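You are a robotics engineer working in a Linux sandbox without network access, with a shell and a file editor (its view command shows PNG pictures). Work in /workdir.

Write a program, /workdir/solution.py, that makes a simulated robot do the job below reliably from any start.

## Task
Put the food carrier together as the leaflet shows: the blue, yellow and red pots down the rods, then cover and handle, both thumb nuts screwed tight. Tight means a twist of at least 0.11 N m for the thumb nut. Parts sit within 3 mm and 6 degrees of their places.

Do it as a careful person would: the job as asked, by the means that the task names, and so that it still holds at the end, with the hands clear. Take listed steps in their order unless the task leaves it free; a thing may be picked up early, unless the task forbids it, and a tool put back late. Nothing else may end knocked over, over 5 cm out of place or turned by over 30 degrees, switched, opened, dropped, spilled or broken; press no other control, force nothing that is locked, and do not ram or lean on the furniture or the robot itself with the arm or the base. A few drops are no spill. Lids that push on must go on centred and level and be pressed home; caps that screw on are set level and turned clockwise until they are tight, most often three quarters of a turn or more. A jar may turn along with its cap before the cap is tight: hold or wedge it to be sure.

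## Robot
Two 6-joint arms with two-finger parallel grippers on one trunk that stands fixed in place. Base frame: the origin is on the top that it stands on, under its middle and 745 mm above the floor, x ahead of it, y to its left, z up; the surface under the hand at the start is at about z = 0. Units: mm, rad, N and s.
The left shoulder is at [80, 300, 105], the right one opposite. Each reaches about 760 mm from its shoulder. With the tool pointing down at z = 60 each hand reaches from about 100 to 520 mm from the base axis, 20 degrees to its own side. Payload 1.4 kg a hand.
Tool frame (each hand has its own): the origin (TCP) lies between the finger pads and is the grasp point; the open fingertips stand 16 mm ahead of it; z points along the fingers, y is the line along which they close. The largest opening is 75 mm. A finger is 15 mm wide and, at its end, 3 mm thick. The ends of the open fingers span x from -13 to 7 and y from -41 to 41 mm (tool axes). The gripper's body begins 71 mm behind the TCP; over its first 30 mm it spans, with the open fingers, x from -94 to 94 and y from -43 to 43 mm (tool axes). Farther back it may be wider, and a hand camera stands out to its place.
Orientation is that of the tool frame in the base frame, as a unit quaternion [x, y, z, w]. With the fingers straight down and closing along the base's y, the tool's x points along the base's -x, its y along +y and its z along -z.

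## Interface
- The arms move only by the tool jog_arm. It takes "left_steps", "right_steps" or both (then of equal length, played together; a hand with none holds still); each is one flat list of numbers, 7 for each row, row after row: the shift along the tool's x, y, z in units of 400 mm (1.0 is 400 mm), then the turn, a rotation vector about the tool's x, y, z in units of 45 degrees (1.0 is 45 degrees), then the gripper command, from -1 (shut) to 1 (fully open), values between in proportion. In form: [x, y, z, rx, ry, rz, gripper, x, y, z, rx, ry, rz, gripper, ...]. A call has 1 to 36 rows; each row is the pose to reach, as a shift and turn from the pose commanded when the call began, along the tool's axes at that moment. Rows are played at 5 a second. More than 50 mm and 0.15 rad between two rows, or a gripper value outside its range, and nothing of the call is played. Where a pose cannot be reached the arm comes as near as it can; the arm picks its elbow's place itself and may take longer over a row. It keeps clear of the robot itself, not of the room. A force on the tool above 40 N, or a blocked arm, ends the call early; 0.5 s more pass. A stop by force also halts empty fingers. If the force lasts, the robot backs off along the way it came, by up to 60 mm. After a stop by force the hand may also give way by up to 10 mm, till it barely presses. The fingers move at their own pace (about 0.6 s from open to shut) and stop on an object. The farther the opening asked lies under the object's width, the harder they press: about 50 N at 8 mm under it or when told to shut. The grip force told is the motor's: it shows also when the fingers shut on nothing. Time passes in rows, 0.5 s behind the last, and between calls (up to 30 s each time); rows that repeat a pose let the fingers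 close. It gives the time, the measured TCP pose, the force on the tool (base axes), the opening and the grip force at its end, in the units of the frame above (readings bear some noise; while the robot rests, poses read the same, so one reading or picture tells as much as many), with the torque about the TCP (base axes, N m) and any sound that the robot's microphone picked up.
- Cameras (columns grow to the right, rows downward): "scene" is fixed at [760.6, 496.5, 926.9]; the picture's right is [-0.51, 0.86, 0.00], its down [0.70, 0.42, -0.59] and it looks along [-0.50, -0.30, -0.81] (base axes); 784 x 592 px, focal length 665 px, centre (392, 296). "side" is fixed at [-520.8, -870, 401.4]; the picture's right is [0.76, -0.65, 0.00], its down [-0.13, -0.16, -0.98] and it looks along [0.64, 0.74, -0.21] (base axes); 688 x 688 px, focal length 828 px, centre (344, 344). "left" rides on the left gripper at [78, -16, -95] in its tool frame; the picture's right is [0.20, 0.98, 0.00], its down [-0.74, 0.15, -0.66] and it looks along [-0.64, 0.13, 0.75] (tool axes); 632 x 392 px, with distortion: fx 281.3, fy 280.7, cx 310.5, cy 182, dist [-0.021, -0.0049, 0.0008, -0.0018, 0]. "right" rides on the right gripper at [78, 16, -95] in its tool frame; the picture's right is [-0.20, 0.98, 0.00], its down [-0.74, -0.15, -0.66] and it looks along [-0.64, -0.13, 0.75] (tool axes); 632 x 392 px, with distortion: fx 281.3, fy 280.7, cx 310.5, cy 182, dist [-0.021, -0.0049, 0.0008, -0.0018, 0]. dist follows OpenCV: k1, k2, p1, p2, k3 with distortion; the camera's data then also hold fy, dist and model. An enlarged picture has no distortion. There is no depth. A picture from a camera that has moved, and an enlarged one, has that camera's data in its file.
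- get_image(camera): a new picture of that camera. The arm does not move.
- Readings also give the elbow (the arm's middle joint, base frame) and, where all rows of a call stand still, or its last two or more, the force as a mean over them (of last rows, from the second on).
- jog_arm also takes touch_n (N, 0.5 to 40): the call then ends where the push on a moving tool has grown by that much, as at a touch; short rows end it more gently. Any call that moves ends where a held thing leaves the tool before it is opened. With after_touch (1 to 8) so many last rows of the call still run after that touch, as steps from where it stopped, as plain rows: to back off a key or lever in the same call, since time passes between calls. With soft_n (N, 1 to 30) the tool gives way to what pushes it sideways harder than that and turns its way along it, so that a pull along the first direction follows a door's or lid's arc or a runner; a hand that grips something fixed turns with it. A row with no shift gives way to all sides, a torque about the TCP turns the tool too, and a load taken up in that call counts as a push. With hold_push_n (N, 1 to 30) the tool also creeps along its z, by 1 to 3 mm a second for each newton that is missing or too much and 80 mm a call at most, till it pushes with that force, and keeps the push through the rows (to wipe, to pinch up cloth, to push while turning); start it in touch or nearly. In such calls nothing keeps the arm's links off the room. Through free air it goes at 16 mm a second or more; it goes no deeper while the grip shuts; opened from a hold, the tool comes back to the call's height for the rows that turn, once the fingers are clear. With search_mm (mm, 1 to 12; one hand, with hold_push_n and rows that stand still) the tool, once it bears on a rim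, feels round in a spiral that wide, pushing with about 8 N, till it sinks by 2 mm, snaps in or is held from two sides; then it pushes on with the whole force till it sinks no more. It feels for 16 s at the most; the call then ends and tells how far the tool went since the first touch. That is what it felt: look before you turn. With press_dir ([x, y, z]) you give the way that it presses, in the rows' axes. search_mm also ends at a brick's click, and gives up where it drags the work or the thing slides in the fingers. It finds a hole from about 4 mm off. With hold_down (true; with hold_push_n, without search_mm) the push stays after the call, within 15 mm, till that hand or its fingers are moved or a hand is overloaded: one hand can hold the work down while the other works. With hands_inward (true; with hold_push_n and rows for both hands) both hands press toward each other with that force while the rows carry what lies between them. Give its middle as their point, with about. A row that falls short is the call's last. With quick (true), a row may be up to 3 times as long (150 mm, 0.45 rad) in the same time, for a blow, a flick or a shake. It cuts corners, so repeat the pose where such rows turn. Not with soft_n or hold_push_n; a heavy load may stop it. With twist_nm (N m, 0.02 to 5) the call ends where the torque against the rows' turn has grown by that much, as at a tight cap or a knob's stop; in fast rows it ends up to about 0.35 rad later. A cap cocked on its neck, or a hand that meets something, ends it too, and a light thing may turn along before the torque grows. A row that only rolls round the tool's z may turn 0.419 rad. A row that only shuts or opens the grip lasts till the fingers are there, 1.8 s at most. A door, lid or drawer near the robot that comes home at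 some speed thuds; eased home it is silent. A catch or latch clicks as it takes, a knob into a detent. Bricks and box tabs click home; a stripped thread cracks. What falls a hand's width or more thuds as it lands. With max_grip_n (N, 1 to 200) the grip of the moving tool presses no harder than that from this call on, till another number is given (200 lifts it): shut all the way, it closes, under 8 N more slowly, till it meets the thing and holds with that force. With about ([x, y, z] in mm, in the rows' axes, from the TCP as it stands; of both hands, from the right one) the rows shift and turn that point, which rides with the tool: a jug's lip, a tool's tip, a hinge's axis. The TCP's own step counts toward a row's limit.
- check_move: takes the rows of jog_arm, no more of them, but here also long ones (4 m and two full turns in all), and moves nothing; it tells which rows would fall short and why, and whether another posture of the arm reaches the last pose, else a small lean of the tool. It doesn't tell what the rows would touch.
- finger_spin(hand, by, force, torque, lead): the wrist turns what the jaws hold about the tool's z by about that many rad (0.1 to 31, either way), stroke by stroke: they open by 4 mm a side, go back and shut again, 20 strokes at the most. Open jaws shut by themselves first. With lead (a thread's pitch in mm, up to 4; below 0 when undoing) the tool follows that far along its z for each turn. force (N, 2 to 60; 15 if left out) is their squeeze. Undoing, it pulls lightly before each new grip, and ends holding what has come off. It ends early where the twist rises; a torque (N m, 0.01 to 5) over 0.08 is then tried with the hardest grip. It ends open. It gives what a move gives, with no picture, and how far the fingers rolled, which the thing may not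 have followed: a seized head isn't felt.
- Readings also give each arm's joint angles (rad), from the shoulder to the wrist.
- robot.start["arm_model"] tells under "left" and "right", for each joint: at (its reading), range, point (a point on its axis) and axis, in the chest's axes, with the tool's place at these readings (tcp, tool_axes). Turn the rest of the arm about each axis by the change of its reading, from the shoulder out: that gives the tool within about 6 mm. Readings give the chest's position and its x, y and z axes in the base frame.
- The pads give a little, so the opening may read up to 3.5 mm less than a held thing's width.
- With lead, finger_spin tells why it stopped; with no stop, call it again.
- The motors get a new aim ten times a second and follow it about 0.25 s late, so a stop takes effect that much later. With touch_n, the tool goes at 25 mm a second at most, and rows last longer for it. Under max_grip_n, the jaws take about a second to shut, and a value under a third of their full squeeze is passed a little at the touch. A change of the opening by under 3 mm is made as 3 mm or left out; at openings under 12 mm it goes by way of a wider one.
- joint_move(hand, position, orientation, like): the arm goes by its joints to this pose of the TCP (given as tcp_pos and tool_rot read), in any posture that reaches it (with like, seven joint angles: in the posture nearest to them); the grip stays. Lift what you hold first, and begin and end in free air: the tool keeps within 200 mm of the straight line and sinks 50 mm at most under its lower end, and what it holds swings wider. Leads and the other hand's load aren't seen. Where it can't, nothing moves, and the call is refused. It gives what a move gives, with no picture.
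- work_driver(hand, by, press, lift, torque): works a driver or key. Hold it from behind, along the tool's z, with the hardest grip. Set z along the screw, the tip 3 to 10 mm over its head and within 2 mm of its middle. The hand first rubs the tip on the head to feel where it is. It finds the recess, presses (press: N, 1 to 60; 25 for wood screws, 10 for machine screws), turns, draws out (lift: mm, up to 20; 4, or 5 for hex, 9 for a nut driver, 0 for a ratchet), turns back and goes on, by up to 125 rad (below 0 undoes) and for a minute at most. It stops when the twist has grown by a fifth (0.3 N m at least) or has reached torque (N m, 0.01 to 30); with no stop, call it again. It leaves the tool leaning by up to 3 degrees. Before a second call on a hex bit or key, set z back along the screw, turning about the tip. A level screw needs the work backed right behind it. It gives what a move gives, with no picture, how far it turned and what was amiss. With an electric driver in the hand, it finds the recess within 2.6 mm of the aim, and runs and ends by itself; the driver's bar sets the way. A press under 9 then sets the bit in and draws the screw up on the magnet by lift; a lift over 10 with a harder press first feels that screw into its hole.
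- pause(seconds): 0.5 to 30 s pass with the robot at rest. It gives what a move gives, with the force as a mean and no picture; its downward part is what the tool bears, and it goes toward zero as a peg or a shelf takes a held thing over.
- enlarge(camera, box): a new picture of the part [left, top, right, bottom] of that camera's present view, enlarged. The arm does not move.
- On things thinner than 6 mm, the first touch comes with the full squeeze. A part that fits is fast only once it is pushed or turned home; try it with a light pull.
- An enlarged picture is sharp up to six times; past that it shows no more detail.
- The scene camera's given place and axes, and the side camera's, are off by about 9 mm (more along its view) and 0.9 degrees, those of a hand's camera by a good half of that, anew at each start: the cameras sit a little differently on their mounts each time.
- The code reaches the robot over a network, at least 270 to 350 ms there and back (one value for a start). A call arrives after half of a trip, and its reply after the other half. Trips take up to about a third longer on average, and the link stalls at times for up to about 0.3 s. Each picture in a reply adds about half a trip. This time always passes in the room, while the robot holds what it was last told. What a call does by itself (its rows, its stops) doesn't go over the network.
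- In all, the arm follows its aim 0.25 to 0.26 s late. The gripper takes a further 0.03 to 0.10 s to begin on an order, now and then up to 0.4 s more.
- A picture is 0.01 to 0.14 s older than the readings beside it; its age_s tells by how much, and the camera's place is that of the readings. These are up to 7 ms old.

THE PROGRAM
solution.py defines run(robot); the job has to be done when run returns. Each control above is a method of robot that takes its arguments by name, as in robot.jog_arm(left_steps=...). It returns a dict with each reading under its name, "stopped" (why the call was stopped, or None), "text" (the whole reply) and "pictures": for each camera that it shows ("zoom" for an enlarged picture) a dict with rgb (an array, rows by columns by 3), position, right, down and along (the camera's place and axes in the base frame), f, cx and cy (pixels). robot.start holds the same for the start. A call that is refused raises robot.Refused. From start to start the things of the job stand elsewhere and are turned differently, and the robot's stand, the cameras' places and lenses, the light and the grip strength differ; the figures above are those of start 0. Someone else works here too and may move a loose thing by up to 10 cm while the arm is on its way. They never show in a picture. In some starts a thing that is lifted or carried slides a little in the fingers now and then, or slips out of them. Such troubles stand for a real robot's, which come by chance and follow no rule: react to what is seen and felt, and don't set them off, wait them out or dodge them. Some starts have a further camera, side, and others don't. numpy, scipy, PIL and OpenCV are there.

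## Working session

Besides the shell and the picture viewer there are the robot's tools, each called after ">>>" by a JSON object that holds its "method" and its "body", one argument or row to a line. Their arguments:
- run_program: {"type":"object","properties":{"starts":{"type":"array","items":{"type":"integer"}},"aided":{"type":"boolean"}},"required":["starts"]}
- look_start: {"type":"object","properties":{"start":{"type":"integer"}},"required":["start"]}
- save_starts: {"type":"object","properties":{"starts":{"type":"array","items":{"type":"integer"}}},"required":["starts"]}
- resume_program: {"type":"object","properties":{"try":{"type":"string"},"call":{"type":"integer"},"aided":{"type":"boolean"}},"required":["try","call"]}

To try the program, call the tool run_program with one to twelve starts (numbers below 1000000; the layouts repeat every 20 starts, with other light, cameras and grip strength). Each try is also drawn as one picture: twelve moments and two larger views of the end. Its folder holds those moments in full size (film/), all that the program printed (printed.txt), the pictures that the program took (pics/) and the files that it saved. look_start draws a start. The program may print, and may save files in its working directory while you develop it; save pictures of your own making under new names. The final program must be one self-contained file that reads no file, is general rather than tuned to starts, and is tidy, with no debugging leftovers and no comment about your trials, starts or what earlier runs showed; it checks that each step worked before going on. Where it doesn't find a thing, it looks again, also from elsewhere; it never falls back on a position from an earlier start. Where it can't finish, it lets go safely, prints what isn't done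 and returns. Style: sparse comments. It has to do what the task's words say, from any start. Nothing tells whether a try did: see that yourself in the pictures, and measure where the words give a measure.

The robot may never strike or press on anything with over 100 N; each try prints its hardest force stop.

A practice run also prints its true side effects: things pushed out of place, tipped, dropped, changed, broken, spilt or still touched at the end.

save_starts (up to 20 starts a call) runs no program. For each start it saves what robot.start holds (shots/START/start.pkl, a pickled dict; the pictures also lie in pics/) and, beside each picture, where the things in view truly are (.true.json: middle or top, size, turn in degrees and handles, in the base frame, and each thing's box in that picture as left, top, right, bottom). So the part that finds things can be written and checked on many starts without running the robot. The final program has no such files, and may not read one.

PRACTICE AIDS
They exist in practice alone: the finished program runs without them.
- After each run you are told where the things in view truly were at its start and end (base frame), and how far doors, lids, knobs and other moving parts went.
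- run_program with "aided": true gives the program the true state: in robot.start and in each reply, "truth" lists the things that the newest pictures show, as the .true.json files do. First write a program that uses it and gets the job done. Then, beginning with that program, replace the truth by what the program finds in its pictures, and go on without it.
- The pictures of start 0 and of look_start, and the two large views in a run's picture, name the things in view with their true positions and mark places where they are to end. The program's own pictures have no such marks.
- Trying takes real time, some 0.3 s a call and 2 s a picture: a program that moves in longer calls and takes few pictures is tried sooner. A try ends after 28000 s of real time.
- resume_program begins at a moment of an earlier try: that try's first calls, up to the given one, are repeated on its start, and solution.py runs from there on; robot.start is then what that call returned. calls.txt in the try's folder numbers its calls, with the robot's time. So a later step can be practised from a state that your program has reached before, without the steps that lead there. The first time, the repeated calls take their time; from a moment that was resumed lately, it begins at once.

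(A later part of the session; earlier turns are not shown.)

```bash
cd /workdir; mkdir -p tmp; cat > tmp/m.py <<'E'
import pickle, json, numpy as np, cv2
ims=[]
for s in range(20):
    d=pickle.load(open(f'shots/{s}/start.pkl','rb'))
    p=d['pictures']['scene']
    print(s, list(d['pictures']), p['rgb'].shape, p['position'], p['along'], p['f'], d['pictures']['left']['rgb'].shape,d['pictures']['left']['f'], d['left_tcp_pos'], d['right_tcp_pos'], d['chest position'])
    t=json.load(open(f'shots/{s}/pics/000_scene.true.json'))['things']
    for x in t:
        if 'size' in x: print('    ',x['name'],x['centre'],x['size'],x['yaw'],x['foot_top_z'], x.get('box'))
    ims.append(cv2.resize(p['rgb'],(640,480)))
for k in range(0,20,4):
    m=np.vstack([np.hstack(ims[k:k+2]),np.hstack(ims[k+2:k+4])])
    cv2.imwrite(f'tmp/scenes{k}.png',m[:,:,::-1])
E
python3 tmp/m.py
```

```text
0 ['scene', 'right', 'left', 'side'] (592, 784, 3) [760.6 496.5 926.9] [-0.5034 -0.3009 -0.81  ] 664.9 (392, 632, 3) 281.3 [397.4, 294.4, 114.9] [398.9, -294.3, 119.9] [0.0, 0.2, 104.9]
     carrier frame [389.0, 76.0, 76.0] [162.0, 116.0, 153.0] 127.0 [0.0, 153.0] [211, 311, 330, 404]
     blue enamel pot [320.0, -133.0, 27.0] [161.0, 121.0, 43.0] 0.0 [5.0, 48.0] [163, 239, 240, 311]
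     yellow enamel pot [308.0, 550.0, 27.0] [161.0, 121.0, 43.0] 0.0 [5.0, 48.0] [539, 422, 633, 523]
     red enamel pot [307.0, 400.0, 27.0] [161.0, 121.0, 43.0] 0.0 [5.0, 48.0] [446, 374, 532, 466]
     enamel cover [320.0, -283.0, 20.0] [161.0, 120.0, 29.0] 0.0 [5.0, 34.0] [104, 216, 174, 278]
     carrying handle [442.0, 475.0, 32.0] [168.0, 24.0, 54.0] -90.0 [5.0, 59.0] [436, 496, 550, 572]
     thumb nut [452.0, -148.0, 13.0] [26.0, 26.0, 16.0] -90.0 [5.0, 21.0] [133, 324, 152, 341]
     thumb nut [452.0, -228.0, 13.0] [26.0, 26.0, 16.0] -90.0 [5.0, 21.0] [97, 303, 116, 319]
     cover tray [355.0, -208.0, 6.0] [310.0, 290.0, 12.0] -90.0 [0.0, 12.0] [32, 195, 279, 382]
     pot tray [342.0, 475.0, 6.0] [310.0, 290.0, 12.0] -90.0 [0.0, 12.0] [379, 351, 659, 592]
     food carrier leaflet [605.0, 127.0, 133.0] [420.0, 193.0, 265.0] -90.0 [0.0, 265.0] [0, 366, 378, 592]
     linen tray [505.0, -203.0, -157.0] [250.0, 290.0, 12.0] -90.0 [-163.0, -151.0] None
1 ['scene', 'right', 'left', 'side'] (592, 784, 3) [929.5 165.  890.1] [-0.6464  0.016  -0.7628] 644.7 (392, 632, 3) 281.3 [398.7, 294.4, 128.2] [395.9, -294.6, 122.8] [-0.0, 0.0, 105.1]
     carrier frame [389.0, 165.0, 76.0] [162.0, 116.0, 153.0] -72.0 [0.0, 153.0] [333, 336, 432, 438]
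     blue enamel pot [320.0, -83.0, 27.0] [161.0, 121.0, 43.0] 0.0 [5.0, 48.0] [191, 318, 270, 403]
     yellow enamel pot [305.0, 605.0, 27.0] [161.0, 121.0, 43.0] 2.0 [5.0, 48.0] [605, 308, 685, 391]
     red enamel pot [310.0, 455.0, 27.0] [161.0, 121.0, 43.0] 2.0 [5.0, 48.0] [524, 311, 596, 394]
     enamel cover [320.0, -233.0, 20.0] [161.0, 120.0, 29.0] 0.0 [5.0, 34.0] [104, 327, 180, 411]
     carrying handle [443.0, 535.0, 32.0] [168.0, 24.0, 54.0] -88.0 [5.0, 59.0] [566, 407, 673, 440]
     thumb nut [452.0, -98.0, 13.0] [26.0, 26.0, 16.0] -90.0 [5.0, 21.0] [201, 429, 220, 448]
     thumb nut [452.0, -178.0, 13.0] [26.0, 26.0, 16.0] -90.0 [5.0, 21.0] [148, 430, 168, 448]
     cover tray [355.0, -158.0, 6.0] [310.0, 290.0, 12.0] -90.0 [0.0, 12.0] [61, 316, 287, 473]
     food carrier leaflet [609.0, 262.0, 133.0] [420.0, 193.0, 265.0] -91.0 [0.0, 265.0] [275, 475, 682, 592]
     pot tray [343.0, 532.0, 6.0] [310.0, 290.0, 12.0] -88.0 [0.0, 12.0] [512, 306, 726, 462]
     pane tray [200.0, -153.0, -149.0] [310.0, 290.0, 27.0] -90.0 [-163.0, -136.0] None
2 ['scene', 'right', 'left', 'side'] (592, 784, 3) [1198.2  235.4 1104.1] [-0.6821 -0.0723 -0.7277] 813.3 (392, 632, 3) 281.3 [399.4, 294.3, 117.7] [397.8, -294.4, 121.4] [-0.0, 0.1, 105.0]
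     carrier frame [389.0, 120.0, 76.0] [162.0, 116.0, 153.0] -177.0 [0.0, 153.0] [329, 297, 399, 433]
     blue enamel pot [317.0, -117.0, 27.0] [161.0, 121.0, 43.0] 1.0 [5.0, 48.0] [195, 296, 268, 372]
     yellow enamel pot [308.0, 553.0, 27.0] [161.0, 121.0, 43.0] 2.0 [5.0, 48.0] [589, 324, 667, 404]
     red enamel pot [313.0, 403.0, 27.0] [161.0, 121.0, 43.0] 2.0 [5.0, 48.0] [514, 319, 575, 398]
     enamel cover [319.0, -267.0, 20.0] [161.0, 120.0, 29.0] 1.0 [5.0, 34.0] [115, 300, 184, 373]
     carrying handle [445.0, 482.0, 32.0] [168.0, 24.0, 54.0] -88.0 [5.0, 59.0] [534, 412, 642, 449]
     thumb nut [449.0, -130.0, 13.0] [26.0, 26.0, 16.0] -89.0 [5.0, 21.0] [197, 394, 215, 411]
     thumb nut [450.0, -210.0, 13.0] [26.0, 26.0, 16.0] -89.0 [5.0, 21.0] [149, 391, 166, 407]
     cover tray [353.0, -192.0, 6.0] [310.0, 290.0, 12.0] -89.0 [0.0, 12.0] [69, 289, 290, 436]
     pot tray [345.0, 479.0, 6.0] [310.0, 290.0, 12.0] -88.0 [0.0, 12.0] [488, 318, 691, 470]
     food carrier leaflet [611.0, 113.0, 133.0] [420.0, 193.0, 265.0] -90.0 [0.0, 265.0] [153, 426, 501, 591]
     airlock tray [505.0, 127.0, -277.0] [310.0, 290.0, 21.0] -90.0 [-288.0, -267.0] [265, 584, 336, 592]
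3 ['scene', 'right', 'left', 'side'] (592, 784, 3) [-115.2 -794.1 1004. ] [ 0.291   0.6545 -0.6978] 813.3 (392, 632, 3) 281.3 [393.0, 295.1, 141.7] [398.1, -295.8, 121.3] [-0.1, 0.2, 105.2]
     carrier frame [400.0, 175.0, 76.0] [162.0, 116.0, 153.0] 80.0 [0.0, 153.0] [405, 182, 468, 302]
     blue enamel pot [320.0, -133.0, 27.0] [161.0, 121.0, 43.0] 0.0 [5.0, 48.0] [459, 372, 524, 436]
     yellow enamel pot [320.0, 537.0, 27.0] [161.0, 121.0, 43.0] 0.0 [5.0, 48.0] [289, 140, 363, 189]
     red enamel pot [320.0, 387.0, 27.0] [161.0, 121.0, 43.0] 0.0 [5.0, 48.0] [314, 179, 391, 232]
     enamel cover [320.0, -283.0, 20.0] [161.0, 120.0, 29.0] 0.0 [5.0, 34.0] [474, 444, 574, 517]
     carrying handle [455.0, 462.0, 32.0] [168.0, 24.0, 54.0] -90.0 [5.0, 59.0] [381, 148, 421, 201]
     thumb nut [452.0, -148.0, 13.0] [26.0, 26.0, 16.0] -90.0 [5.0, 21.0] [552, 381, 563, 392]
     thumb nut [452.0, -228.0, 13.0] [26.0, 26.0, 16.0] -90.0 [5.0, 21.0] [573, 412, 591, 430]
     cover tray [355.0, -208.0, 6.0] [310.0, 290.0, 12.0] -90.0 [0.0, 12.0] [394, 342, 658, 555]
     pot tray [355.0, 462.0, 6.0] [310.0, 290.0, 12.0] -90.0 [0.0, 12.0] [277, 134, 451, 253]
     grooved pillar [296.0, -313.0, -110.0] [16.0, 16.0, 95.0] -90.0 [-158.0, -63.0] None
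     food carrier leaflet [605.0, 127.0, 133.0] [420.0, 193.0, 265.0] -90.0 [0.0, 265.0] [450, 74, 674, 351]
     grooved pillar [232.0, -313.0, -110.0] [16.0, 16.0, 95.0] -90.0 [-158.0, -63.0] None
     linen tray [505.0, -203.0, -157.0] [250.0, 290.0, 12.0] -90.0 [-163.0, -151.0] None
     grooved pillar [168.0, -313.0, -110.0] [16.0, 16.0, 95.0] -90.0 [-158.0, -63.0] None
     pane tray [200.0, -203.0, -149.0] [310.0, 290.0, 27.0] -90.0 [-163.0, -136.0] None
4 ['scene', 'right', 'left', 'side'] (592, 784, 3) [1101.8  412.4 1156. ] [-0.6204 -0.1777 -0.7639] 813.3 (392, 632, 3) 281.3 [206.8, 518.7, 118.4] [394.4, -294.5, 125.3] [0.0, -0.1, 105.0]
     carrier frame [394.0, 165.0, 76.0] [162.0, 116.0, 153.0] -116.0 [0.0, 153.0] [329, 308, 405, 417]
     blue enamel pot [318.0, -89.0, 27.0] [161.0, 121.0, 43.0] -1.0 [5.0, 48.0] [209, 274, 279, 345]
     yellow enamel pot [320.0, 587.0, 27.0] [161.0, 121.0, 43.0] 0.0 [5.0, 48.0] [584, 358, 663, 442]
     red enamel pot [320.0, 437.0, 27.0] [161.0, 121.0, 43.0] 0.0 [5.0, 48.0] [496, 338, 571, 419]
     enamel cover [317.0, -239.0, 20.0] [161.0, 120.0, 29.0] -1.0 [5.0, 34.0] [137, 265, 204, 332]
     carrying handle [455.0, 512.0, 32.0] [168.0, 24.0, 54.0] -90.0 [5.0, 59.0] [511, 440, 617, 486]
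     thumb nut [450.0, -105.0, 13.0] [26.0, 26.0, 16.0] -91.0 [5.0, 21.0] [198, 363, 215, 379]
     thumb nut [449.0, -185.0, 13.0] [26.0, 26.0, 16.0] -91.0 [5.0, 21.0] [156, 352, 172, 368]
     cover tray [353.0, -164.0, 6.0] [310.0, 290.0, 12.0] -91.0 [0.0, 12.0] [84, 249, 307, 410]
     pot tray [355.0, 512.0, 6.0] [310.0, 290.0, 12.0] -90.0 [0.0, 12.0] [463, 328, 673, 518]
     grooved pillar [296.0, -263.0, -110.0] [16.0, 16.0, 95.0] -90.0 [-158.0, -63.0] None
     grooved pillar [232.0, -263.0, -110.0] [16.0, 16.0, 95.0] -90.0 [-158.0, -63.0] None
     folded teal t-shirt [506.0, -148.0, -127.0] [189.0, 229.0, 21.0] -89.0 [-137.0, -116.0] None
     folded teal t-shirt [505.0, -156.0, -148.0] [189.0, 229.0, 21.0] -91.0 [-160.0, -136.0] None
     grooved pillar [168.0, -263.0, -110.0] [16.0, 16.0, 95.0] -90.0 [-158.0, -63.0] None
     linen tray [505.0, -153.0, -157.0] [250.0, 290.0, 12.0] -90.0 [-163.0, -151.0] None
5 ['scene', 'right', 'left', 'side'] (592, 784, 3) [1067.7  270.7 1215.8] [-0.5885 -0.1037 -0.8018] 813.3 (392, 632, 3) 281.3 [397.7, 293.9, 126.0] [394.1, -294.7, 125.6] [-0.0, -0.1, 105.0]
     carrier frame [385.0, 116.0, 76.0] [162.0, 116.0, 153.0] 9.0 [0.0, 153.0] [327, 303, 396, 434]
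     blue enamel pot [320.0, -133.0, 27.0] [161.0, 121.0, 43.0] 0.0 [5.0, 48.0] [192, 287, 265, 366]
     yellow enamel pot [310.0, 545.0, 27.0] [161.0, 121.0, 43.0] -2.0 [5.0, 48.0] [584, 341, 662, 427]
     red enamel pot [279.0, 397.0, 27.0] [161.0, 121.0, 43.0] -173.0 [5.0, 48.0] [502, 313, 572, 396]
     enamel cover [320.0, -283.0, 20.0] [161.0, 120.0, 29.0] 0.0 [5.0, 34.0] [120, 283, 184, 359]
     carrying handle [442.0, 465.0, 32.0] [168.0, 24.0, 54.0] -92.0 [5.0, 59.0] [515, 429, 621, 471]
     thumb nut [452.0, -148.0, 13.0] [26.0, 26.0, 16.0] -90.0 [5.0, 21.0] [190, 388, 207, 405]
     thumb nut [452.0, -228.0, 13.0] [26.0, 26.0, 16.0] -90.0 [5.0, 21.0] [143, 380, 161, 397]
     cover tray [355.0, -208.0, 6.0] [310.0, 290.0, 12.0] -90.0 [0.0, 12.0] [68, 268, 289, 433]
     pot tray [342.0, 469.0, 6.0] [310.0, 290.0, 12.0] -92.0 [0.0, 12.0] [469, 319, 669, 500]
     grooved pillar [296.0, -313.0, -110.0] [16.0, 16.0, 95.0] -90.0 [-158.0, -63.0] None
     food carrier leaflet [605.0, 127.0, 133.0] [420.0, 193.0, 265.0] -90.0 [0.0, 265.0] [159, 435, 491, 592]
     linen tray [505.0, -203.0, -157.0] [250.0, 290.0, 12.0] -90.0 [-163.0, -151.0] None
     pane tray [200.0, -203.0, -149.0] [310.0, 290.0, 27.0] -90.0 [-163.0, -136.0] None
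6 ['scene', 'right', 'left', 'side'] (592, 784, 3) [831.7 383.1 913.2] [-0.5727 -0.2146 -0.7912] 692.6 (392, 632, 3) 281.3 [392.8, 294.5, 118.9] [398.5, -294.7, 120.8] [-0.0, 0.2, 105.1]
     carrier frame [367.0, 98.0, 76.0] [162.0, 116.0, 153.0] 98.0 [0.0, 153.0] [251, 315, 367, 418]
     blue enamel pot [316.0, -105.0, 27.0] [161.0, 121.0, 43.0] 0.0 [5.0, 48.0] [166, 266, 248, 348]
     yellow enamel pot [310.0, 547.0, 27.0] [161.0, 121.0, 43.0] -2.0 [5.0, 48.0] [578, 385, 673, 488]
     red enamel pot [303.0, 397.0, 27.0] [161.0, 121.0, 43.0] -2.0 [5.0, 48.0] [482, 351, 565, 448]
     enamel cover [316.0, -255.0, 20.0] [161.0, 120.0, 29.0] 0.0 [5.0, 34.0] [90, 252, 166, 328]
     carrying handle [441.0, 467.0, 32.0] [168.0, 24.0, 54.0] -92.0 [5.0, 59.0] [483, 478, 607, 541]
     thumb nut [448.0, -119.0, 13.0] [26.0, 26.0, 16.0] -90.0 [5.0, 21.0] [147, 369, 167, 388]
     thumb nut [448.0, -199.0, 13.0] [26.0, 26.0, 16.0] -90.0 [5.0, 21.0] [100, 354, 121, 372]
     cover tray [351.0, -180.0, 6.0] [310.0, 290.0, 12.0] -90.0 [0.0, 12.0] [20, 234, 283, 428]
     pot tray [341.0, 471.0, 6.0] [310.0, 290.0, 12.0] -92.0 [0.0, 12.0] [426, 334, 688, 588]
     grooved pillar [296.0, -313.0, -110.0] [16.0, 16.0, 95.0] -90.0 [-158.0, -63.0] None
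     grooved pillar [232.0, -313.0, -110.0] [16.0, 16.0, 95.0] -90.0 [-158.0, -63.0] None
     folded teal t-shirt [506.0, -198.0, -127.0] [189.0, 229.0, 21.0] -89.0 [-137.0, -116.0] None
     food carrier leaflet [610.0, 95.0, 133.0] [420.0, 193.0, 265.0] -90.0 [0.0, 265.0] [0, 419, 412, 592]
     folded teal t-shirt [505.0, -206.0, -148.0] [189.0, 229.0, 21.0] -91.0 [-160.0, -136.0] None
     linen tray [505.0, -203.0, -157.0] [250.0, 290.0, 12.0] -90.0 [-163.0, -151.0] None
7 ['scene', 'right', 'left', 'side'] (592, 784, 3) [ 959.   541.2 1240.4] [-0.5174 -0.2595 -0.8154] 813.3 (392, 632, 3) 281.3 [398.3, 295.0, 115.4] [398.0, -295.0, 120.5] [-0.0, -0.1, 105.0]
     carrier frame [376.0, 119.0, 76.0] [162.0, 116.0, 153.0] -85.0 [0.0, 153.0] [271, 306, 358, 397]
     blue enamel pot [320.0, -133.0, 27.0] [161.0, 121.0, 43.0] 0.0 [5.0, 48.0] [177, 247, 247, 317]
     yellow enamel pot [307.0, 571.0, 27.0] [161.0, 121.0, 43.0] -1.0 [5.0, 48.0] [542, 388, 621, 473]
     red enamel pot [263.0, 413.0, 27.0] [161.0, 121.0, 43.0] 171.0 [5.0, 48.0] [465, 335, 538, 410]
     enamel cover [320.0, -283.0, 20.0] [161.0, 120.0, 29.0] 0.0 [5.0, 34.0] [116, 229, 180, 293]
     carrying handle [442.0, 495.0, 32.0] [168.0, 24.0, 54.0] -91.0 [5.0, 59.0] [457, 460, 556, 515]
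     thumb nut [452.0, -148.0, 13.0] [26.0, 26.0, 16.0] -90.0 [5.0, 21.0] [158, 332, 174, 347]
     thumb nut [452.0, -228.0, 13.0] [26.0, 26.0, 16.0] -90.0 [5.0, 21.0] [121, 315, 137, 331]
     cover tray [355.0, -208.0, 6.0] [310.0, 290.0, 12.0] -90.0 [0.0, 12.0] [56, 210, 280, 383]
     pot tray [342.0, 496.0, 6.0] [310.0, 290.0, 12.0] -91.0 [0.0, 12.0] [409, 335, 643, 554]
     grooved pillar [296.0, -313.0, -110.0] [16.0, 16.0, 95.0] -90.0 [-158.0, -63.0] None
     food carrier leaflet [609.0, 135.0, 133.0] [420.0, 193.0, 265.0] -90.0 [0.0, 265.0] [80, 380, 402, 592]
     grooved pillar [232.0, -313.0, -110.0] [16.0, 16.0, 95.0] -90.0 [-158.0, -63.0] None
     folded teal t-shirt [506.0, -198.0, -127.0] [189.0, 229.0, 21.0] -89.0 [-137.0, -116.0] None
     folded teal t-shirt [505.0, -206.0, -148.0] [189.0, 229.0, 21.0] -91.0 [-160.0, -136.0] None
     linen tray [505.0, -203.0, -157.0] [250.0, 290.0, 12.0] -90.0 [-163.0, -151.0] None
8 ['scene', 'right', 'left', 'side'] (592, 784, 3) [1220.7  252.7 1076.6] [-0.7089 -0.0974 -0.6985] 813.3 (392, 632, 3) 281.3 [397.7, 294.3, 115.1] [398.0, -295.2, 120.5] [0.0, 0.1, 105.1]
     carrier frame [375.0, 75.0, 76.0] [162.0, 116.0, 153.0] -88.0 [0.0, 153.0] [317, 327, 415, 421]
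     blue enamel pot [320.0, -133.0, 27.0] [161.0, 121.0, 43.0] 0.0 [5.0, 48.0] [217, 305, 290, 379]
     yellow enamel pot [320.0, 537.0, 27.0] [161.0, 121.0, 43.0] 0.0 [5.0, 48.0] [610, 348, 690, 429]
     red enamel pot [320.0, 387.0, 27.0] [161.0, 121.0, 43.0] 0.0 [5.0, 48.0] [522, 338, 596, 417]
     enamel cover [320.0, -283.0, 20.0] [161.0, 120.0, 29.0] 0.0 [5.0, 34.0] [141, 306, 207, 376]
     carrying handle [455.0, 462.0, 32.0] [168.0, 24.0, 54.0] -90.0 [5.0, 59.0] [548, 433, 659, 474]
     thumb nut [452.0, -148.0, 13.0] [26.0, 26.0, 16.0] -90.0 [5.0, 21.0] [216, 400, 233, 417]
     thumb nut [452.0, -228.0, 13.0] [26.0, 26.0, 16.0] -90.0 [5.0, 21.0] [168, 394, 186, 410]
     cover tray [355.0, -208.0, 6.0] [310.0, 290.0, 12.0] -90.0 [0.0, 12.0] [90, 294, 313, 438]
     pot tray [355.0, 462.0, 6.0] [310.0, 290.0, 12.0] -90.0 [0.0, 12.0] [502, 337, 709, 500]
     food carrier leaflet [605.0, 127.0, 133.0] [420.0, 193.0, 265.0] -90.0 [0.0, 265.0] [195, 422, 540, 592]
     linen tray [505.0, -203.0, -157.0] [250.0, 290.0, 12.0] -90.0 [-163.0, -151.0] [101, 555, 242, 577]
9 ['scene', 'right', 'left', 'side'] (592, 784, 3) [726.6 507.6 905.4] [-0.4745 -0.3576 -0.8044] 620.9 (392, 632, 3) 281.3 [400.0, 295.1, 113.7] [398.5, -294.5, 120.8] [-0.2, 0.1, 105.0]
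     carrier frame [391.0, 64.0, 76.0] [162.0, 116.0, 153.0] 125.0 [0.0, 153.0] [239, 305, 351, 392]
     blue enamel pot [320.0, -183.0, 27.0] [161.0, 121.0, 43.0] 0.0 [5.0, 48.0] [190, 223, 261, 288]
     yellow enamel pot [320.0, 487.0, 27.0] [161.0, 121.0, 43.0] 0.0 [5.0, 48.0] [507, 426, 597, 519]
     red enamel pot [305.0, 322.0, 27.0] [161.0, 121.0, 43.0] 166.0 [5.0, 48.0] [423, 362, 502, 443]
     enamel cover [320.0, -333.0, 20.0] [161.0, 120.0, 29.0] 0.0 [5.0, 34.0] [139, 198, 207, 251]
     carrying handle [455.0, 412.0, 32.0] [168.0, 24.0, 54.0] -90.0 [5.0, 59.0] [404, 481, 506, 563]
     thumb nut [452.0, -198.0, 13.0] [26.0, 26.0, 16.0] -90.0 [5.0, 21.0] [158, 294, 175, 309]
     thumb nut [452.0, -278.0, 13.0] [26.0, 26.0, 16.0] -90.0 [5.0, 21.0] [129, 272, 146, 287]
     cover tray [355.0, -258.0, 6.0] [310.0, 290.0, 12.0] -90.0 [0.0, 12.0] [73, 179, 299, 349]
< truncated lines 146-150 >
...lue enamel pot [320.0, -133.0, 27.0] [161.0, 121.0, 43.0] 0.0 [5.0, 48.0] [189, 343, 271, 421]
     yellow enamel pot [320.0, 537.0, 27.0] [161.0, 121.0, 43.0] 0.0 [5.0, 48.0] [619, 346, 707, 426]
     red enamel pot [301.0, 380.0, 27.0] [161.0, 121.0, 43.0] 13.0 [5.0, 48.0] [531, 350, 600, 415]
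     enamel cover [320.0, -283.0, 20.0] [161.0, 120.0, 29.0] 0.0 [5.0, 34.0] [98, 353, 178, 430]
     carrying handle [455.0, 462.0, 32.0] [168.0, 24.0, 54.0] -90.0 [5.0, 59.0] [574, 437, 696, 476]
     thumb nut [452.0, -148.0, 13.0] [26.0, 26.0, 16.0] -90.0 [5.0, 21.0] [192, 447, 212, 461]
     thumb nut [452.0, -228.0, 13.0] [26.0, 26.0, 16.0] -90.0 [5.0, 21.0] [135, 447, 156, 466]
     cover tray [355.0, -208.0, 6.0] [310.0, 290.0, 12.0] -90.0 [0.0, 12.0] [41, 345, 292, 491]
     pot tray [355.0, 462.0, 6.0] [310.0, 290.0, 12.0] -90.0 [0.0, 12.0] [513, 349, 758, 498]
     grooved pillar [296.0, -313.0, -110.0] [16.0, 16.0, 95.0] -90.0 [-158.0, -63.0] None
     food carrier leaflet [605.0, 127.0, 133.0] [420.0, 193.0, 265.0] -90.0 [0.0, 265.0] [167, 461, 622, 592]
     grooved pillar [232.0, -313.0, -110.0] [16.0, 16.0, 95.0] -90.0 [-158.0, -63.0] None
     linen tray [505.0, -203.0, -157.0] [250.0, 290.0, 12.0] -90.0 [-163.0, -151.0] None
     pane tray [200.0, -203.0, -149.0] [310.0, 290.0, 27.0] -90.0 [-163.0, -136.0] None
11 ['scene', 'right', 'left', 'side'] (592, 784, 3) [810.8 486.4 888.8] [-0.5452 -0.3057 -0.7806] 681.5 (392, 632, 3) 281.3 [396.5, 296.2, 112.4] [398.9, -295.4, 120.5] [-0.0, 0.1, 105.0]
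     carrier frame [396.0, 168.0, 76.0] [162.0, 116.0, 153.0] 112.0 [0.0, 153.0] [276, 341, 358, 441]
     blue enamel pot [320.0, -133.0, 27.0] [161.0, 121.0, 43.0] 0.0 [5.0, 48.0] [169, 249, 246, 322]
     yellow enamel pot [320.0, 537.0, 27.0] [161.0, 121.0, 43.0] 0.0 [5.0, 48.0] [548, 419, 644, 521]
     red enamel pot [320.0, 387.0, 27.0] [161.0, 121.0, 43.0] 0.0 [5.0, 48.0] [451, 375, 538, 468]
     enamel cover [320.0, -283.0, 20.0] [161.0, 120.0, 29.0] 0.0 [5.0, 34.0] [107, 228, 178, 291]
     carrying handle [455.0, 462.0, 32.0] [168.0, 24.0, 54.0] -90.0 [5.0, 59.0] [444, 500, 564, 573]
     thumb nut [452.0, -148.0, 13.0] [26.0, 26.0, 16.0] -90.0 [5.0, 21.0] [140, 335, 159, 352]
     thumb nut [452.0, -228.0, 13.0] [26.0, 26.0, 16.0] -90.0 [5.0, 21.0] [102, 315, 121, 332]
     cover tray [355.0, -208.0, 6.0] [310.0, 290.0, 12.0] -90.0 [0.0, 12.0] [34, 209, 285, 393]
     pot tray [355.0, 462.0, 6.0] [310.0, 290.0, 12.0] -90.0 [0.0, 12.0] [386, 355, 668, 592]
     grooved pillar [296.0, -313.0, -110.0] [16.0, 16.0, 95.0] -90.0 [-158.0, -63.0] None
     food carrier leaflet [608.0, 133.0, 133.0] [420.0, 193.0, 265.0] -89.0 [0.0, 265.0] [3, 374, 402, 592]
     grooved pillar [232.0, -313.0, -110.0] [16.0, 16.0, 95.0] -90.0 [-158.0, -63.0] None
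     folded teal t-shirt [506.0, -198.0, -127.0] [189.0, 229.0, 21.0] -89.0 [-137.0, -116.0] None
     folded teal t-shirt [505.0, -206.0, -148.0] [189.0, 229.0, 21.0] -91.0 [-160.0, -136.0] None
     linen tray [505.0, -203.0, -157.0] [250.0, 290.0, 12.0] -90.0 [-163.0, -151.0] None
12 ['scene', 'right', 'left', 'side'] (592, 784, 3) [1011.5  293.8  772.6] [-0.7423 -0.1549 -0.6519] 658.3 (392, 632, 3) 281.3 [401.5, 297.6, 113.3] [398.4, -294.6, 120.4] [-0.1, 0.1, 105.1]
     carrier frame [377.0, 164.0, 76.0] [162.0, 116.0, 153.0] -96.0 [0.0, 153.0] [340, 318, 447, 434]
     blue enamel pot [320.0, -133.0, 27.0] [161.0, 121.0, 43.0] 0.0 [5.0, 48.0] [177, 297, 258, 373]
     yellow enamel pot [320.0, 537.0, 27.0] [161.0, 121.0, 43.0] 0.0 [5.0, 48.0] [608, 352, 702, 443]
     red enamel pot [320.0, 387.0, 27.0] [161.0, 121.0, 43.0] 0.0 [5.0, 48.0] [506, 339, 592, 426]
     enamel cover [320.0, -283.0, 20.0] [161.0, 120.0, 29.0] 0.0 [5.0, 34.0] [97, 297, 173, 367]
     carrying handle [455.0, 462.0, 32.0] [168.0, 24.0, 54.0] -90.0 [5.0, 59.0] [536, 444, 666, 496]
     thumb nut [452.0, -148.0, 13.0] [26.0, 26.0, 16.0] -90.0 [5.0, 21.0] [165, 395, 185, 413]
     thumb nut [452.0, -228.0, 13.0] [26.0, 26.0, 16.0] -90.0 [5.0, 21.0] [115, 387, 135, 405]
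     cover tray [355.0, -208.0, 6.0] [310.0, 290.0, 12.0] -90.0 [0.0, 12.0] [29, 286, 287, 434]
     pot tray [355.0, 462.0, 6.0] [310.0, 290.0, 12.0] -90.0 [0.0, 12.0] [481, 339, 729, 530]
     grooved pillar [296.0, -313.0, -110.0] [16.0, 16.0, 95.0] -90.0 [-158.0, -63.0] None
     food carrier leaflet [607.0, 132.0, 133.0] [420.0, 193.0, 265.0] -90.0 [0.0, 265.0] [88, 410, 524, 592]
     grooved pillar [232.0, -313.0, -110.0] [16.0, 16.0, 95.0] -90.0 [-158.0, -63.0] None
     folded teal t-shirt [506.0, -198.0, -127.0] [189.0, 229.0, 21.0] -89.0 [-137.0, -116.0] None
     folded teal t-shirt [505.0, -206.0, -148.0] [189.0, 229.0, 21.0] -91.0 [-160.0, -136.0] None
     linen tray [505.0, -203.0, -157.0] [250.0, 290.0, 12.0] -90.0 [-163.0, -151.0] None
13 ['scene', 'right', 'left', 'side'] (592, 784, 3) [1047.6  460.  1182.1] [-0.5805 -0.2261 -0.7823] 813.3 (392, 632, 3) 281.3 [397.1, 294.5, 114.5] [399.1, -294.2, 120.3] [0.0, -0.2, 105.1]
     carrier frame [368.0, 158.0, 76.0] [162.0, 116.0, 153.0] -81.0 [0.0, 153.0] [320, 317, 413, 408]
     blue enamel pot [320.0, -133.0, 27.0] [161.0, 121.0, 43.0] 0.0 [5.0, 48.0] [193, 260, 263, 331]
     yellow enamel pot [320.0, 537.0, 27.0] [161.0, 121.0, 43.0] 0.0 [5.0, 48.0] [556, 376, 636, 463]
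     red enamel pot [320.0, 387.0, 27.0] [161.0, 121.0, 43.0] 0.0 [5.0, 48.0] [471, 348, 545, 430]
     enamel cover [320.0, -283.0, 20.0] [161.0, 120.0, 29.0] 0.0 [5.0, 34.0] [126, 246, 192, 312]
     carrying handle [455.0, 462.0, 32.0] [168.0, 24.0, 54.0] -90.0 [5.0, 59.0] [474, 454, 579, 507]
     thumb nut [452.0, -148.0, 13.0] [26.0, 26.0, 16.0] -90.0 [5.0, 21.0] [176, 348, 193, 364]
     thumb nut [452.0, -228.0, 13.0] [26.0, 26.0, 16.0] -90.0 [5.0, 21.0] [136, 333, 153, 349]
     cover tray [355.0, -208.0, 6.0] [310.0, 290.0, 12.0] -90.0 [0.0, 12.0] [67, 229, 295, 398]
     pot tray [355.0, 462.0, 6.0] [310.0, 290.0, 12.0] -90.0 [0.0, 12.0] [424, 334, 654, 544]
     grooved pillar [296.0, -313.0, -110.0] [16.0, 16.0, 95.0] -90.0 [-158.0, -63.0] None
     food carrier leaflet [609.0, 120.0, 133.0] [420.0, 193.0, 265.0] -90.0 [0.0, 265.0] [102, 386, 433, 592]
     grooved pillar [232.0, -313.0, -110.0] [16.0, 16.0, 95.0] -90.0 [-158.0, -63.0] None
     folded teal t-shirt [506.0, -198.0, -127.0] [189.0, 229.0, 21.0] -89.0 [-137.0, -116.0] None
     folded teal t-shirt [505.0, -206.0, -148.0] [189.0, 229.0, 21.0] -91.0 [-160.0, -136.0] None
     linen tray [505.0, -203.0, -157.0] [250.0, 290.0, 12.0] -90.0 [-163.0, -151.0] None
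14 ['scene', 'right', 'left', 'side'] (592, 784, 3) [742.9 540.9 901.2] [-0.4986 -0.3443 -0.7955] 653.6 (392, 632, 3) 281.3 [398.2, 294.4, 115.8] [398.4, -294.6, 120.7] [0.0, 0.0, 105.1]
     carrier frame [392.0, 142.0, 76.0] [162.0, 116.0, 153.0] -97.0 [0.0, 153.0] [280, 297, 338, 408]
     blue enamel pot [320.0, -133.0, 27.0] [161.0, 121.0, 43.0] 0.0 [5.0, 48.0] [192, 231, 265, 298]
     yellow enamel pot [300.0, 543.0, 27.0] [161.0, 121.0, 43.0] -1.0 [5.0, 48.0] [537, 415, 629, 509]
     red enamel pot [260.0, 382.0, 27.0] [161.0, 121.0, 43.0] -88.0 [5.0, 48.0] [452, 347, 548, 427]
     enamel cover [320.0, -283.0, 20.0] [161.0, 120.0, 29.0] 0.0 [5.0, 34.0] [138, 207, 205, 263]
     carrying handle [434.0, 466.0, 32.0] [168.0, 24.0, 54.0] -91.0 [5.0, 59.0] [435, 475, 541, 554]
     thumb nut [452.0, -148.0, 13.0] [26.0, 26.0, 16.0] -90.0 [5.0, 21.0] [161, 306, 179, 322]
     thumb nut [452.0, -228.0, 13.0] [26.0, 26.0, 16.0] -90.0 [5.0, 21.0] [130, 285, 147, 301]
     cover tray [355.0, -208.0, 6.0] [310.0, 290.0, 12.0] -90.0 [0.0, 12.0] [71, 188, 302, 362]
     pot tray [334.0, 467.0, 6.0] [310.0, 290.0, 12.0] -91.0 [0.0, 12.0] [382, 342, 659, 592]
     food carrier leaflet [605.0, 127.0, 133.0] [420.0, 193.0, 265.0] -90.0 [0.0, 265.0] [23, 332, 380, 592]
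15 ['scene', 'right', 'left', 'side'] (592, 784, 3) [-207.6 -757.1 1053.5] [ 0.3492  0.5916 -0.7267] 813.3 (392, 632, 3) 281.3 [398.2, 295.0, 115.6] [398.2, -295.1, 120.7] [-0.0, -0.1, 105.0]
     carrier frame [382.0, 63.0, 76.0] [162.0, 116.0, 153.0] 109.0 [0.0, 153.0] [398, 195, 477, 302]
     blue enamel pot [320.0, -183.0, 27.0] [161.0, 121.0, 43.0] 0.0 [5.0, 48.0] [463, 352, 530, 419]
     yellow enamel pot [312.0, 516.0, 27.0] [161.0, 121.0, 43.0] -2.0 [5.0, 48.0] [261, 117, 325, 168]
     red enamel pot [308.0, 366.0, 27.0] [161.0, 121.0, 43.0] -2.0 [5.0, 48.0] [281, 157, 358, 212]
     enamel cover [320.0, -333.0, 20.0] [161.0, 120.0, 29.0] 0.0 [5.0, 34.0] [497, 424, 588, 496]
     carrying handle [445.0, 437.0, 32.0] [168.0, 24.0, 54.0] -92.0 [5.0, 59.0] [344, 121, 386, 177]
     thumb nut [452.0, -198.0, 13.0] [26.0, 26.0, 16.0] -90.0 [5.0, 21.0] [549, 351, 566, 368]
     thumb nut [452.0, -278.0, 13.0] [26.0, 26.0, 16.0] -90.0 [5.0, 21.0] [580, 386, 596, 404]
     cover tray [355.0, -258.0, 6.0] [310.0, 290.0, 12.0] -90.0 [0.0, 12.0] [402, 314, 668, 538]
     pot tray [345.0, 440.0, 6.0] [310.0, 290.0, 12.0] -92.0 [0.0, 12.0] [250, 108, 418, 236]
     food carrier leaflet [609.0, 160.0, 133.0] [420.0, 193.0, 265.0] -90.0 [0.0, 265.0] [409, 27, 633, 252]
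     weights tray [505.0, 402.0, -282.0] [310.0, 290.0, 12.0] -90.0 [-288.0, -276.0] None
16 ['scene', 'right', 'left', 'side'] (592, 784, 3) [845.7 388.3 905. ] [-0.5746 -0.2274 -0.7862] 686.6 (392, 632, 3) 281.3 [397.1, 295.0, 116.0] [398.6, -295.5, 121.2] [0.1, 0.0, 105.1]
     carrier frame [387.0, 164.0, 76.0] [162.0, 116.0, 153.0] -74.0 [0.0, 153.0] [311, 347, 421, 445]
     blue enamel pot [320.0, -133.0, 27.0] [161.0, 121.0, 43.0] 0.0 [5.0, 48.0] [177, 268, 256, 345]
     yellow enamel pot [320.0, 537.0, 27.0] [161.0, 121.0, 43.0] 0.0 [5.0, 48.0] [584, 397, 679, 499]
     red enamel pot [320.0, 387.0, 27.0] [161.0, 121.0, 43.0] 0.0 [5.0, 48.0] [490, 364, 571, 460]
     enamel cover [320.0, -283.0, 20.0] [161.0, 120.0, 29.0] 0.0 [5.0, 34.0] [107, 253, 179, 324]
     carrying handle [455.0, 462.0, 32.0] [168.0, 24.0, 54.0] -90.0 [5.0, 59.0] [492, 490, 616, 552]
     thumb nut [452.0, -148.0, 13.0] [26.0, 26.0, 16.0] -90.0 [5.0, 21.0] [157, 364, 176, 382]
     thumb nut [452.0, -228.0, 13.0] [26.0, 26.0, 16.0] -90.0 [5.0, 21.0] [114, 348, 133, 366]
     cover tray [355.0, -208.0, 6.0] [310.0, 290.0, 12.0] -90.0 [0.0, 12.0] [38, 235, 291, 421]
     pot tray [355.0, 462.0, 6.0] [310.0, 290.0, 12.0] -90.0 [0.0, 12.0] [435, 348, 693, 592]
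     food carrier leaflet [607.0, 121.0, 133.0] [420.0, 193.0, 265.0] -89.0 [0.0, 265.0] [41, 420, 446, 592]
17 ['scene', 'right', 'left', 'side'] (592, 784, 3) [912.6 449.1 819. ] [-0.6403 -0.2863 -0.7128] 687.4 (392, 632, 3) 281.3 [400.8, 298.1, 105.3] [399.3, -294.6, 120.4] [-0.1, 0.0, 105.1]
     carrier frame [395.0, 165.0, 76.0] [162.0, 116.0, 153.0] 90.0 [0.0, 153.0] [298, 329, 384, 451]
     blue enamel pot [320.0, -133.0, 27.0] [161.0, 121.0, 43.0] 0.0 [5.0, 48.0] [167, 269, 248, 343]
     yellow enamel pot [320.0, 537.0, 27.0] [161.0, 121.0, 43.0] 0.0 [5.0, 48.0] [581, 406, 682, 509]
     red enamel pot [320.0, 387.0, 27.0] [161.0, 121.0, 43.0] 0.0 [5.0, 48.0] [479, 370, 567, 465]
     enamel cover [320.0, -283.0, 20.0] [161.0, 120.0, 29.0] 0.0 [5.0, 34.0] [99, 255, 173, 320]
     carrying handle [455.0, 462.0, 32.0] [168.0, 24.0, 54.0] -90.0 [5.0, 59.0] [480, 494, 612, 566]
     thumb nut [452.0, -148.0, 13.0] [26.0, 26.0, 16.0] -90.0 [5.0, 21.0] [141, 359, 160, 377]
     thumb nut [452.0, -228.0, 13.0] [26.0, 26.0, 16.0] -90.0 [5.0, 21.0] [99, 342, 118, 359]
     cover tray [355.0, -208.0, 6.0] [310.0, 290.0, 12.0] -90.0 [0.0, 12.0] [23, 238, 286, 416]
     pot tray [355.0, 462.0, 6.0] [310.0, 290.0, 12.0] -90.0 [0.0, 12.0] [419, 356, 698, 592]
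     food carrier leaflet [605.0, 127.0, 133.0] [420.0, 193.0, 265.0] -90.0 [0.0, 265.0] [12, 377, 435, 592]
     pane tray [200.0, -203.0, -149.0] [310.0, 290.0, 27.0] -90.0 [-163.0, -136.0] None
18 ['scene', 'right', 'left', 'side'] (592, 784, 3) [-228.3 -795.4  954.4] [ 0.3753  0.6478 -0.6629] 813.3 (392, 632, 3) 281.3 [397.9, 295.1, 125.6] [394.1, -294.9, 125.4] [-0.0, -0.2, 105.1]
     carrier frame [376.0, 121.0, 76.0] [162.0, 116.0, 153.0] -73.0 [0.0, 153.0] [394, 197, 469, 305]
     blue enamel pot [317.0, -146.0, 27.0] [161.0, 121.0, 43.0] 0.0 [5.0, 48.0] [475, 353, 535, 420]
     yellow enamel pot [320.0, 537.0, 27.0] [161.0, 121.0, 43.0] 0.0 [5.0, 48.0] [269, 146, 336, 194]
     red enamel pot [320.0, 387.0, 27.0] [161.0, 121.0, 43.0] 0.0 [5.0, 48.0] [295, 180, 371, 232]
     enamel cover [317.0, -296.0, 20.0] [161.0, 120.0, 29.0] 0.0 [5.0, 34.0] [504, 423, 598, 493]
     carrying handle [455.0, 462.0, 32.0] [168.0, 24.0, 54.0] -90.0 [5.0, 59.0] [354, 147, 399, 198]
     thumb nut [449.0, -161.0, 13.0] [26.0, 26.0, 16.0] -90.0 [5.0, 21.0] [555, 354, 573, 370]
     thumb nut [449.0, -241.0, 13.0] [26.0, 26.0, 16.0] -90.0 [5.0, 21.0] [588, 386, 607, 403]
     cover tray [352.0, -221.0, 6.0] [310.0, 290.0, 12.0] -90.0 [0.0, 12.0] [405, 320, 682, 535]
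     pot tray [355.0, 462.0, 6.0] [310.0, 290.0, 12.0] -90.0 [0.0, 12.0] [261, 140, 431, 255]
     food carrier leaflet [605.0, 127.0, 133.0] [420.0, 193.0, 265.0] -90.0 [0.0, 265.0] [430, 62, 662, 326]
19 ['scene', 'right', 'left', 'side'] (592, 784, 3) [815.4 388.4 928.1] [-0.5444 -0.229  -0.8069] 688.9 (392, 632, 3) 281.3 [398.5, 293.9, 115.9] [397.0, -294.9, 121.8] [0.0, -0.0, 104.9]
     carrier frame [378.0, 155.0, 76.0] [162.0, 116.0, 153.0] 74.0 [0.0, 153.0] [325, 314, 410, 433]
     blue enamel pot [320.0, -133.0, 27.0] [161.0, 121.0, 43.0] 0.0 [5.0, 48.0] [183, 255, 262, 334]
     yellow enamel pot [320.0, 537.0, 27.0] [161.0, 121.0, 43.0] 0.0 [5.0, 48.0] [589, 399, 685, 504]
     red enamel pot [320.0, 387.0, 27.0] [161.0, 121.0, 43.0] 0.0 [5.0, 48.0] [494, 363, 577, 461]
     enamel cover [320.0, -283.0, 20.0] [161.0, 120.0, 29.0] 0.0 [5.0, 34.0] [113, 237, 185, 310]
     carrying handle [455.0, 462.0, 32.0] [168.0, 24.0, 54.0] -90.0 [5.0, 59.0] [493, 493, 617, 556]
     thumb nut [452.0, -148.0, 13.0] [26.0, 26.0, 16.0] -90.0 [5.0, 21.0] [161, 353, 180, 371]
     thumb nut [452.0, -228.0, 13.0] [26.0, 26.0, 16.0] -90.0 [5.0, 21.0] [118, 335, 138, 353]
     cover tray [355.0, -208.0, 6.0] [310.0, 290.0, 12.0] -90.0 [0.0, 12.0] [44, 218, 298, 411]
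     pot tray [355.0, 462.0, 6.0] [310.0, 290.0, 12.0] -90.0 [0.0, 12.0] [436, 343, 701, 592]
     grooved pillar [296.0, -313.0, -110.0] [16.0, 16.0, 95.0] -90.0 [-158.0, -63.0] None
     food carrier leaflet [609.0, 125.0, 133.0] [420.0, 193.0, 265.0] -89.0 [0.0, 265.0] [43, 414, 449, 592]
     grooved pillar [232.0, -313.0, -110.0] [16.0, 16.0, 95.0] -90.0 [-158.0, -63.0] None
     folded teal t-shirt [506.0, -198.0, -127.0] [189.0, 229.0, 21.0] -89.0 [-137.0, -116.0] None
     folded teal t-shirt [505.0, -206.0, -148.0] [189.0, 229.0, 21.0] -91.0 [-160.0, -136.0] None
     linen tray [505.0, -203.0, -157.0] [250.0, 290.0, 12.0] -90.0 [-163.0, -151.0] None
```

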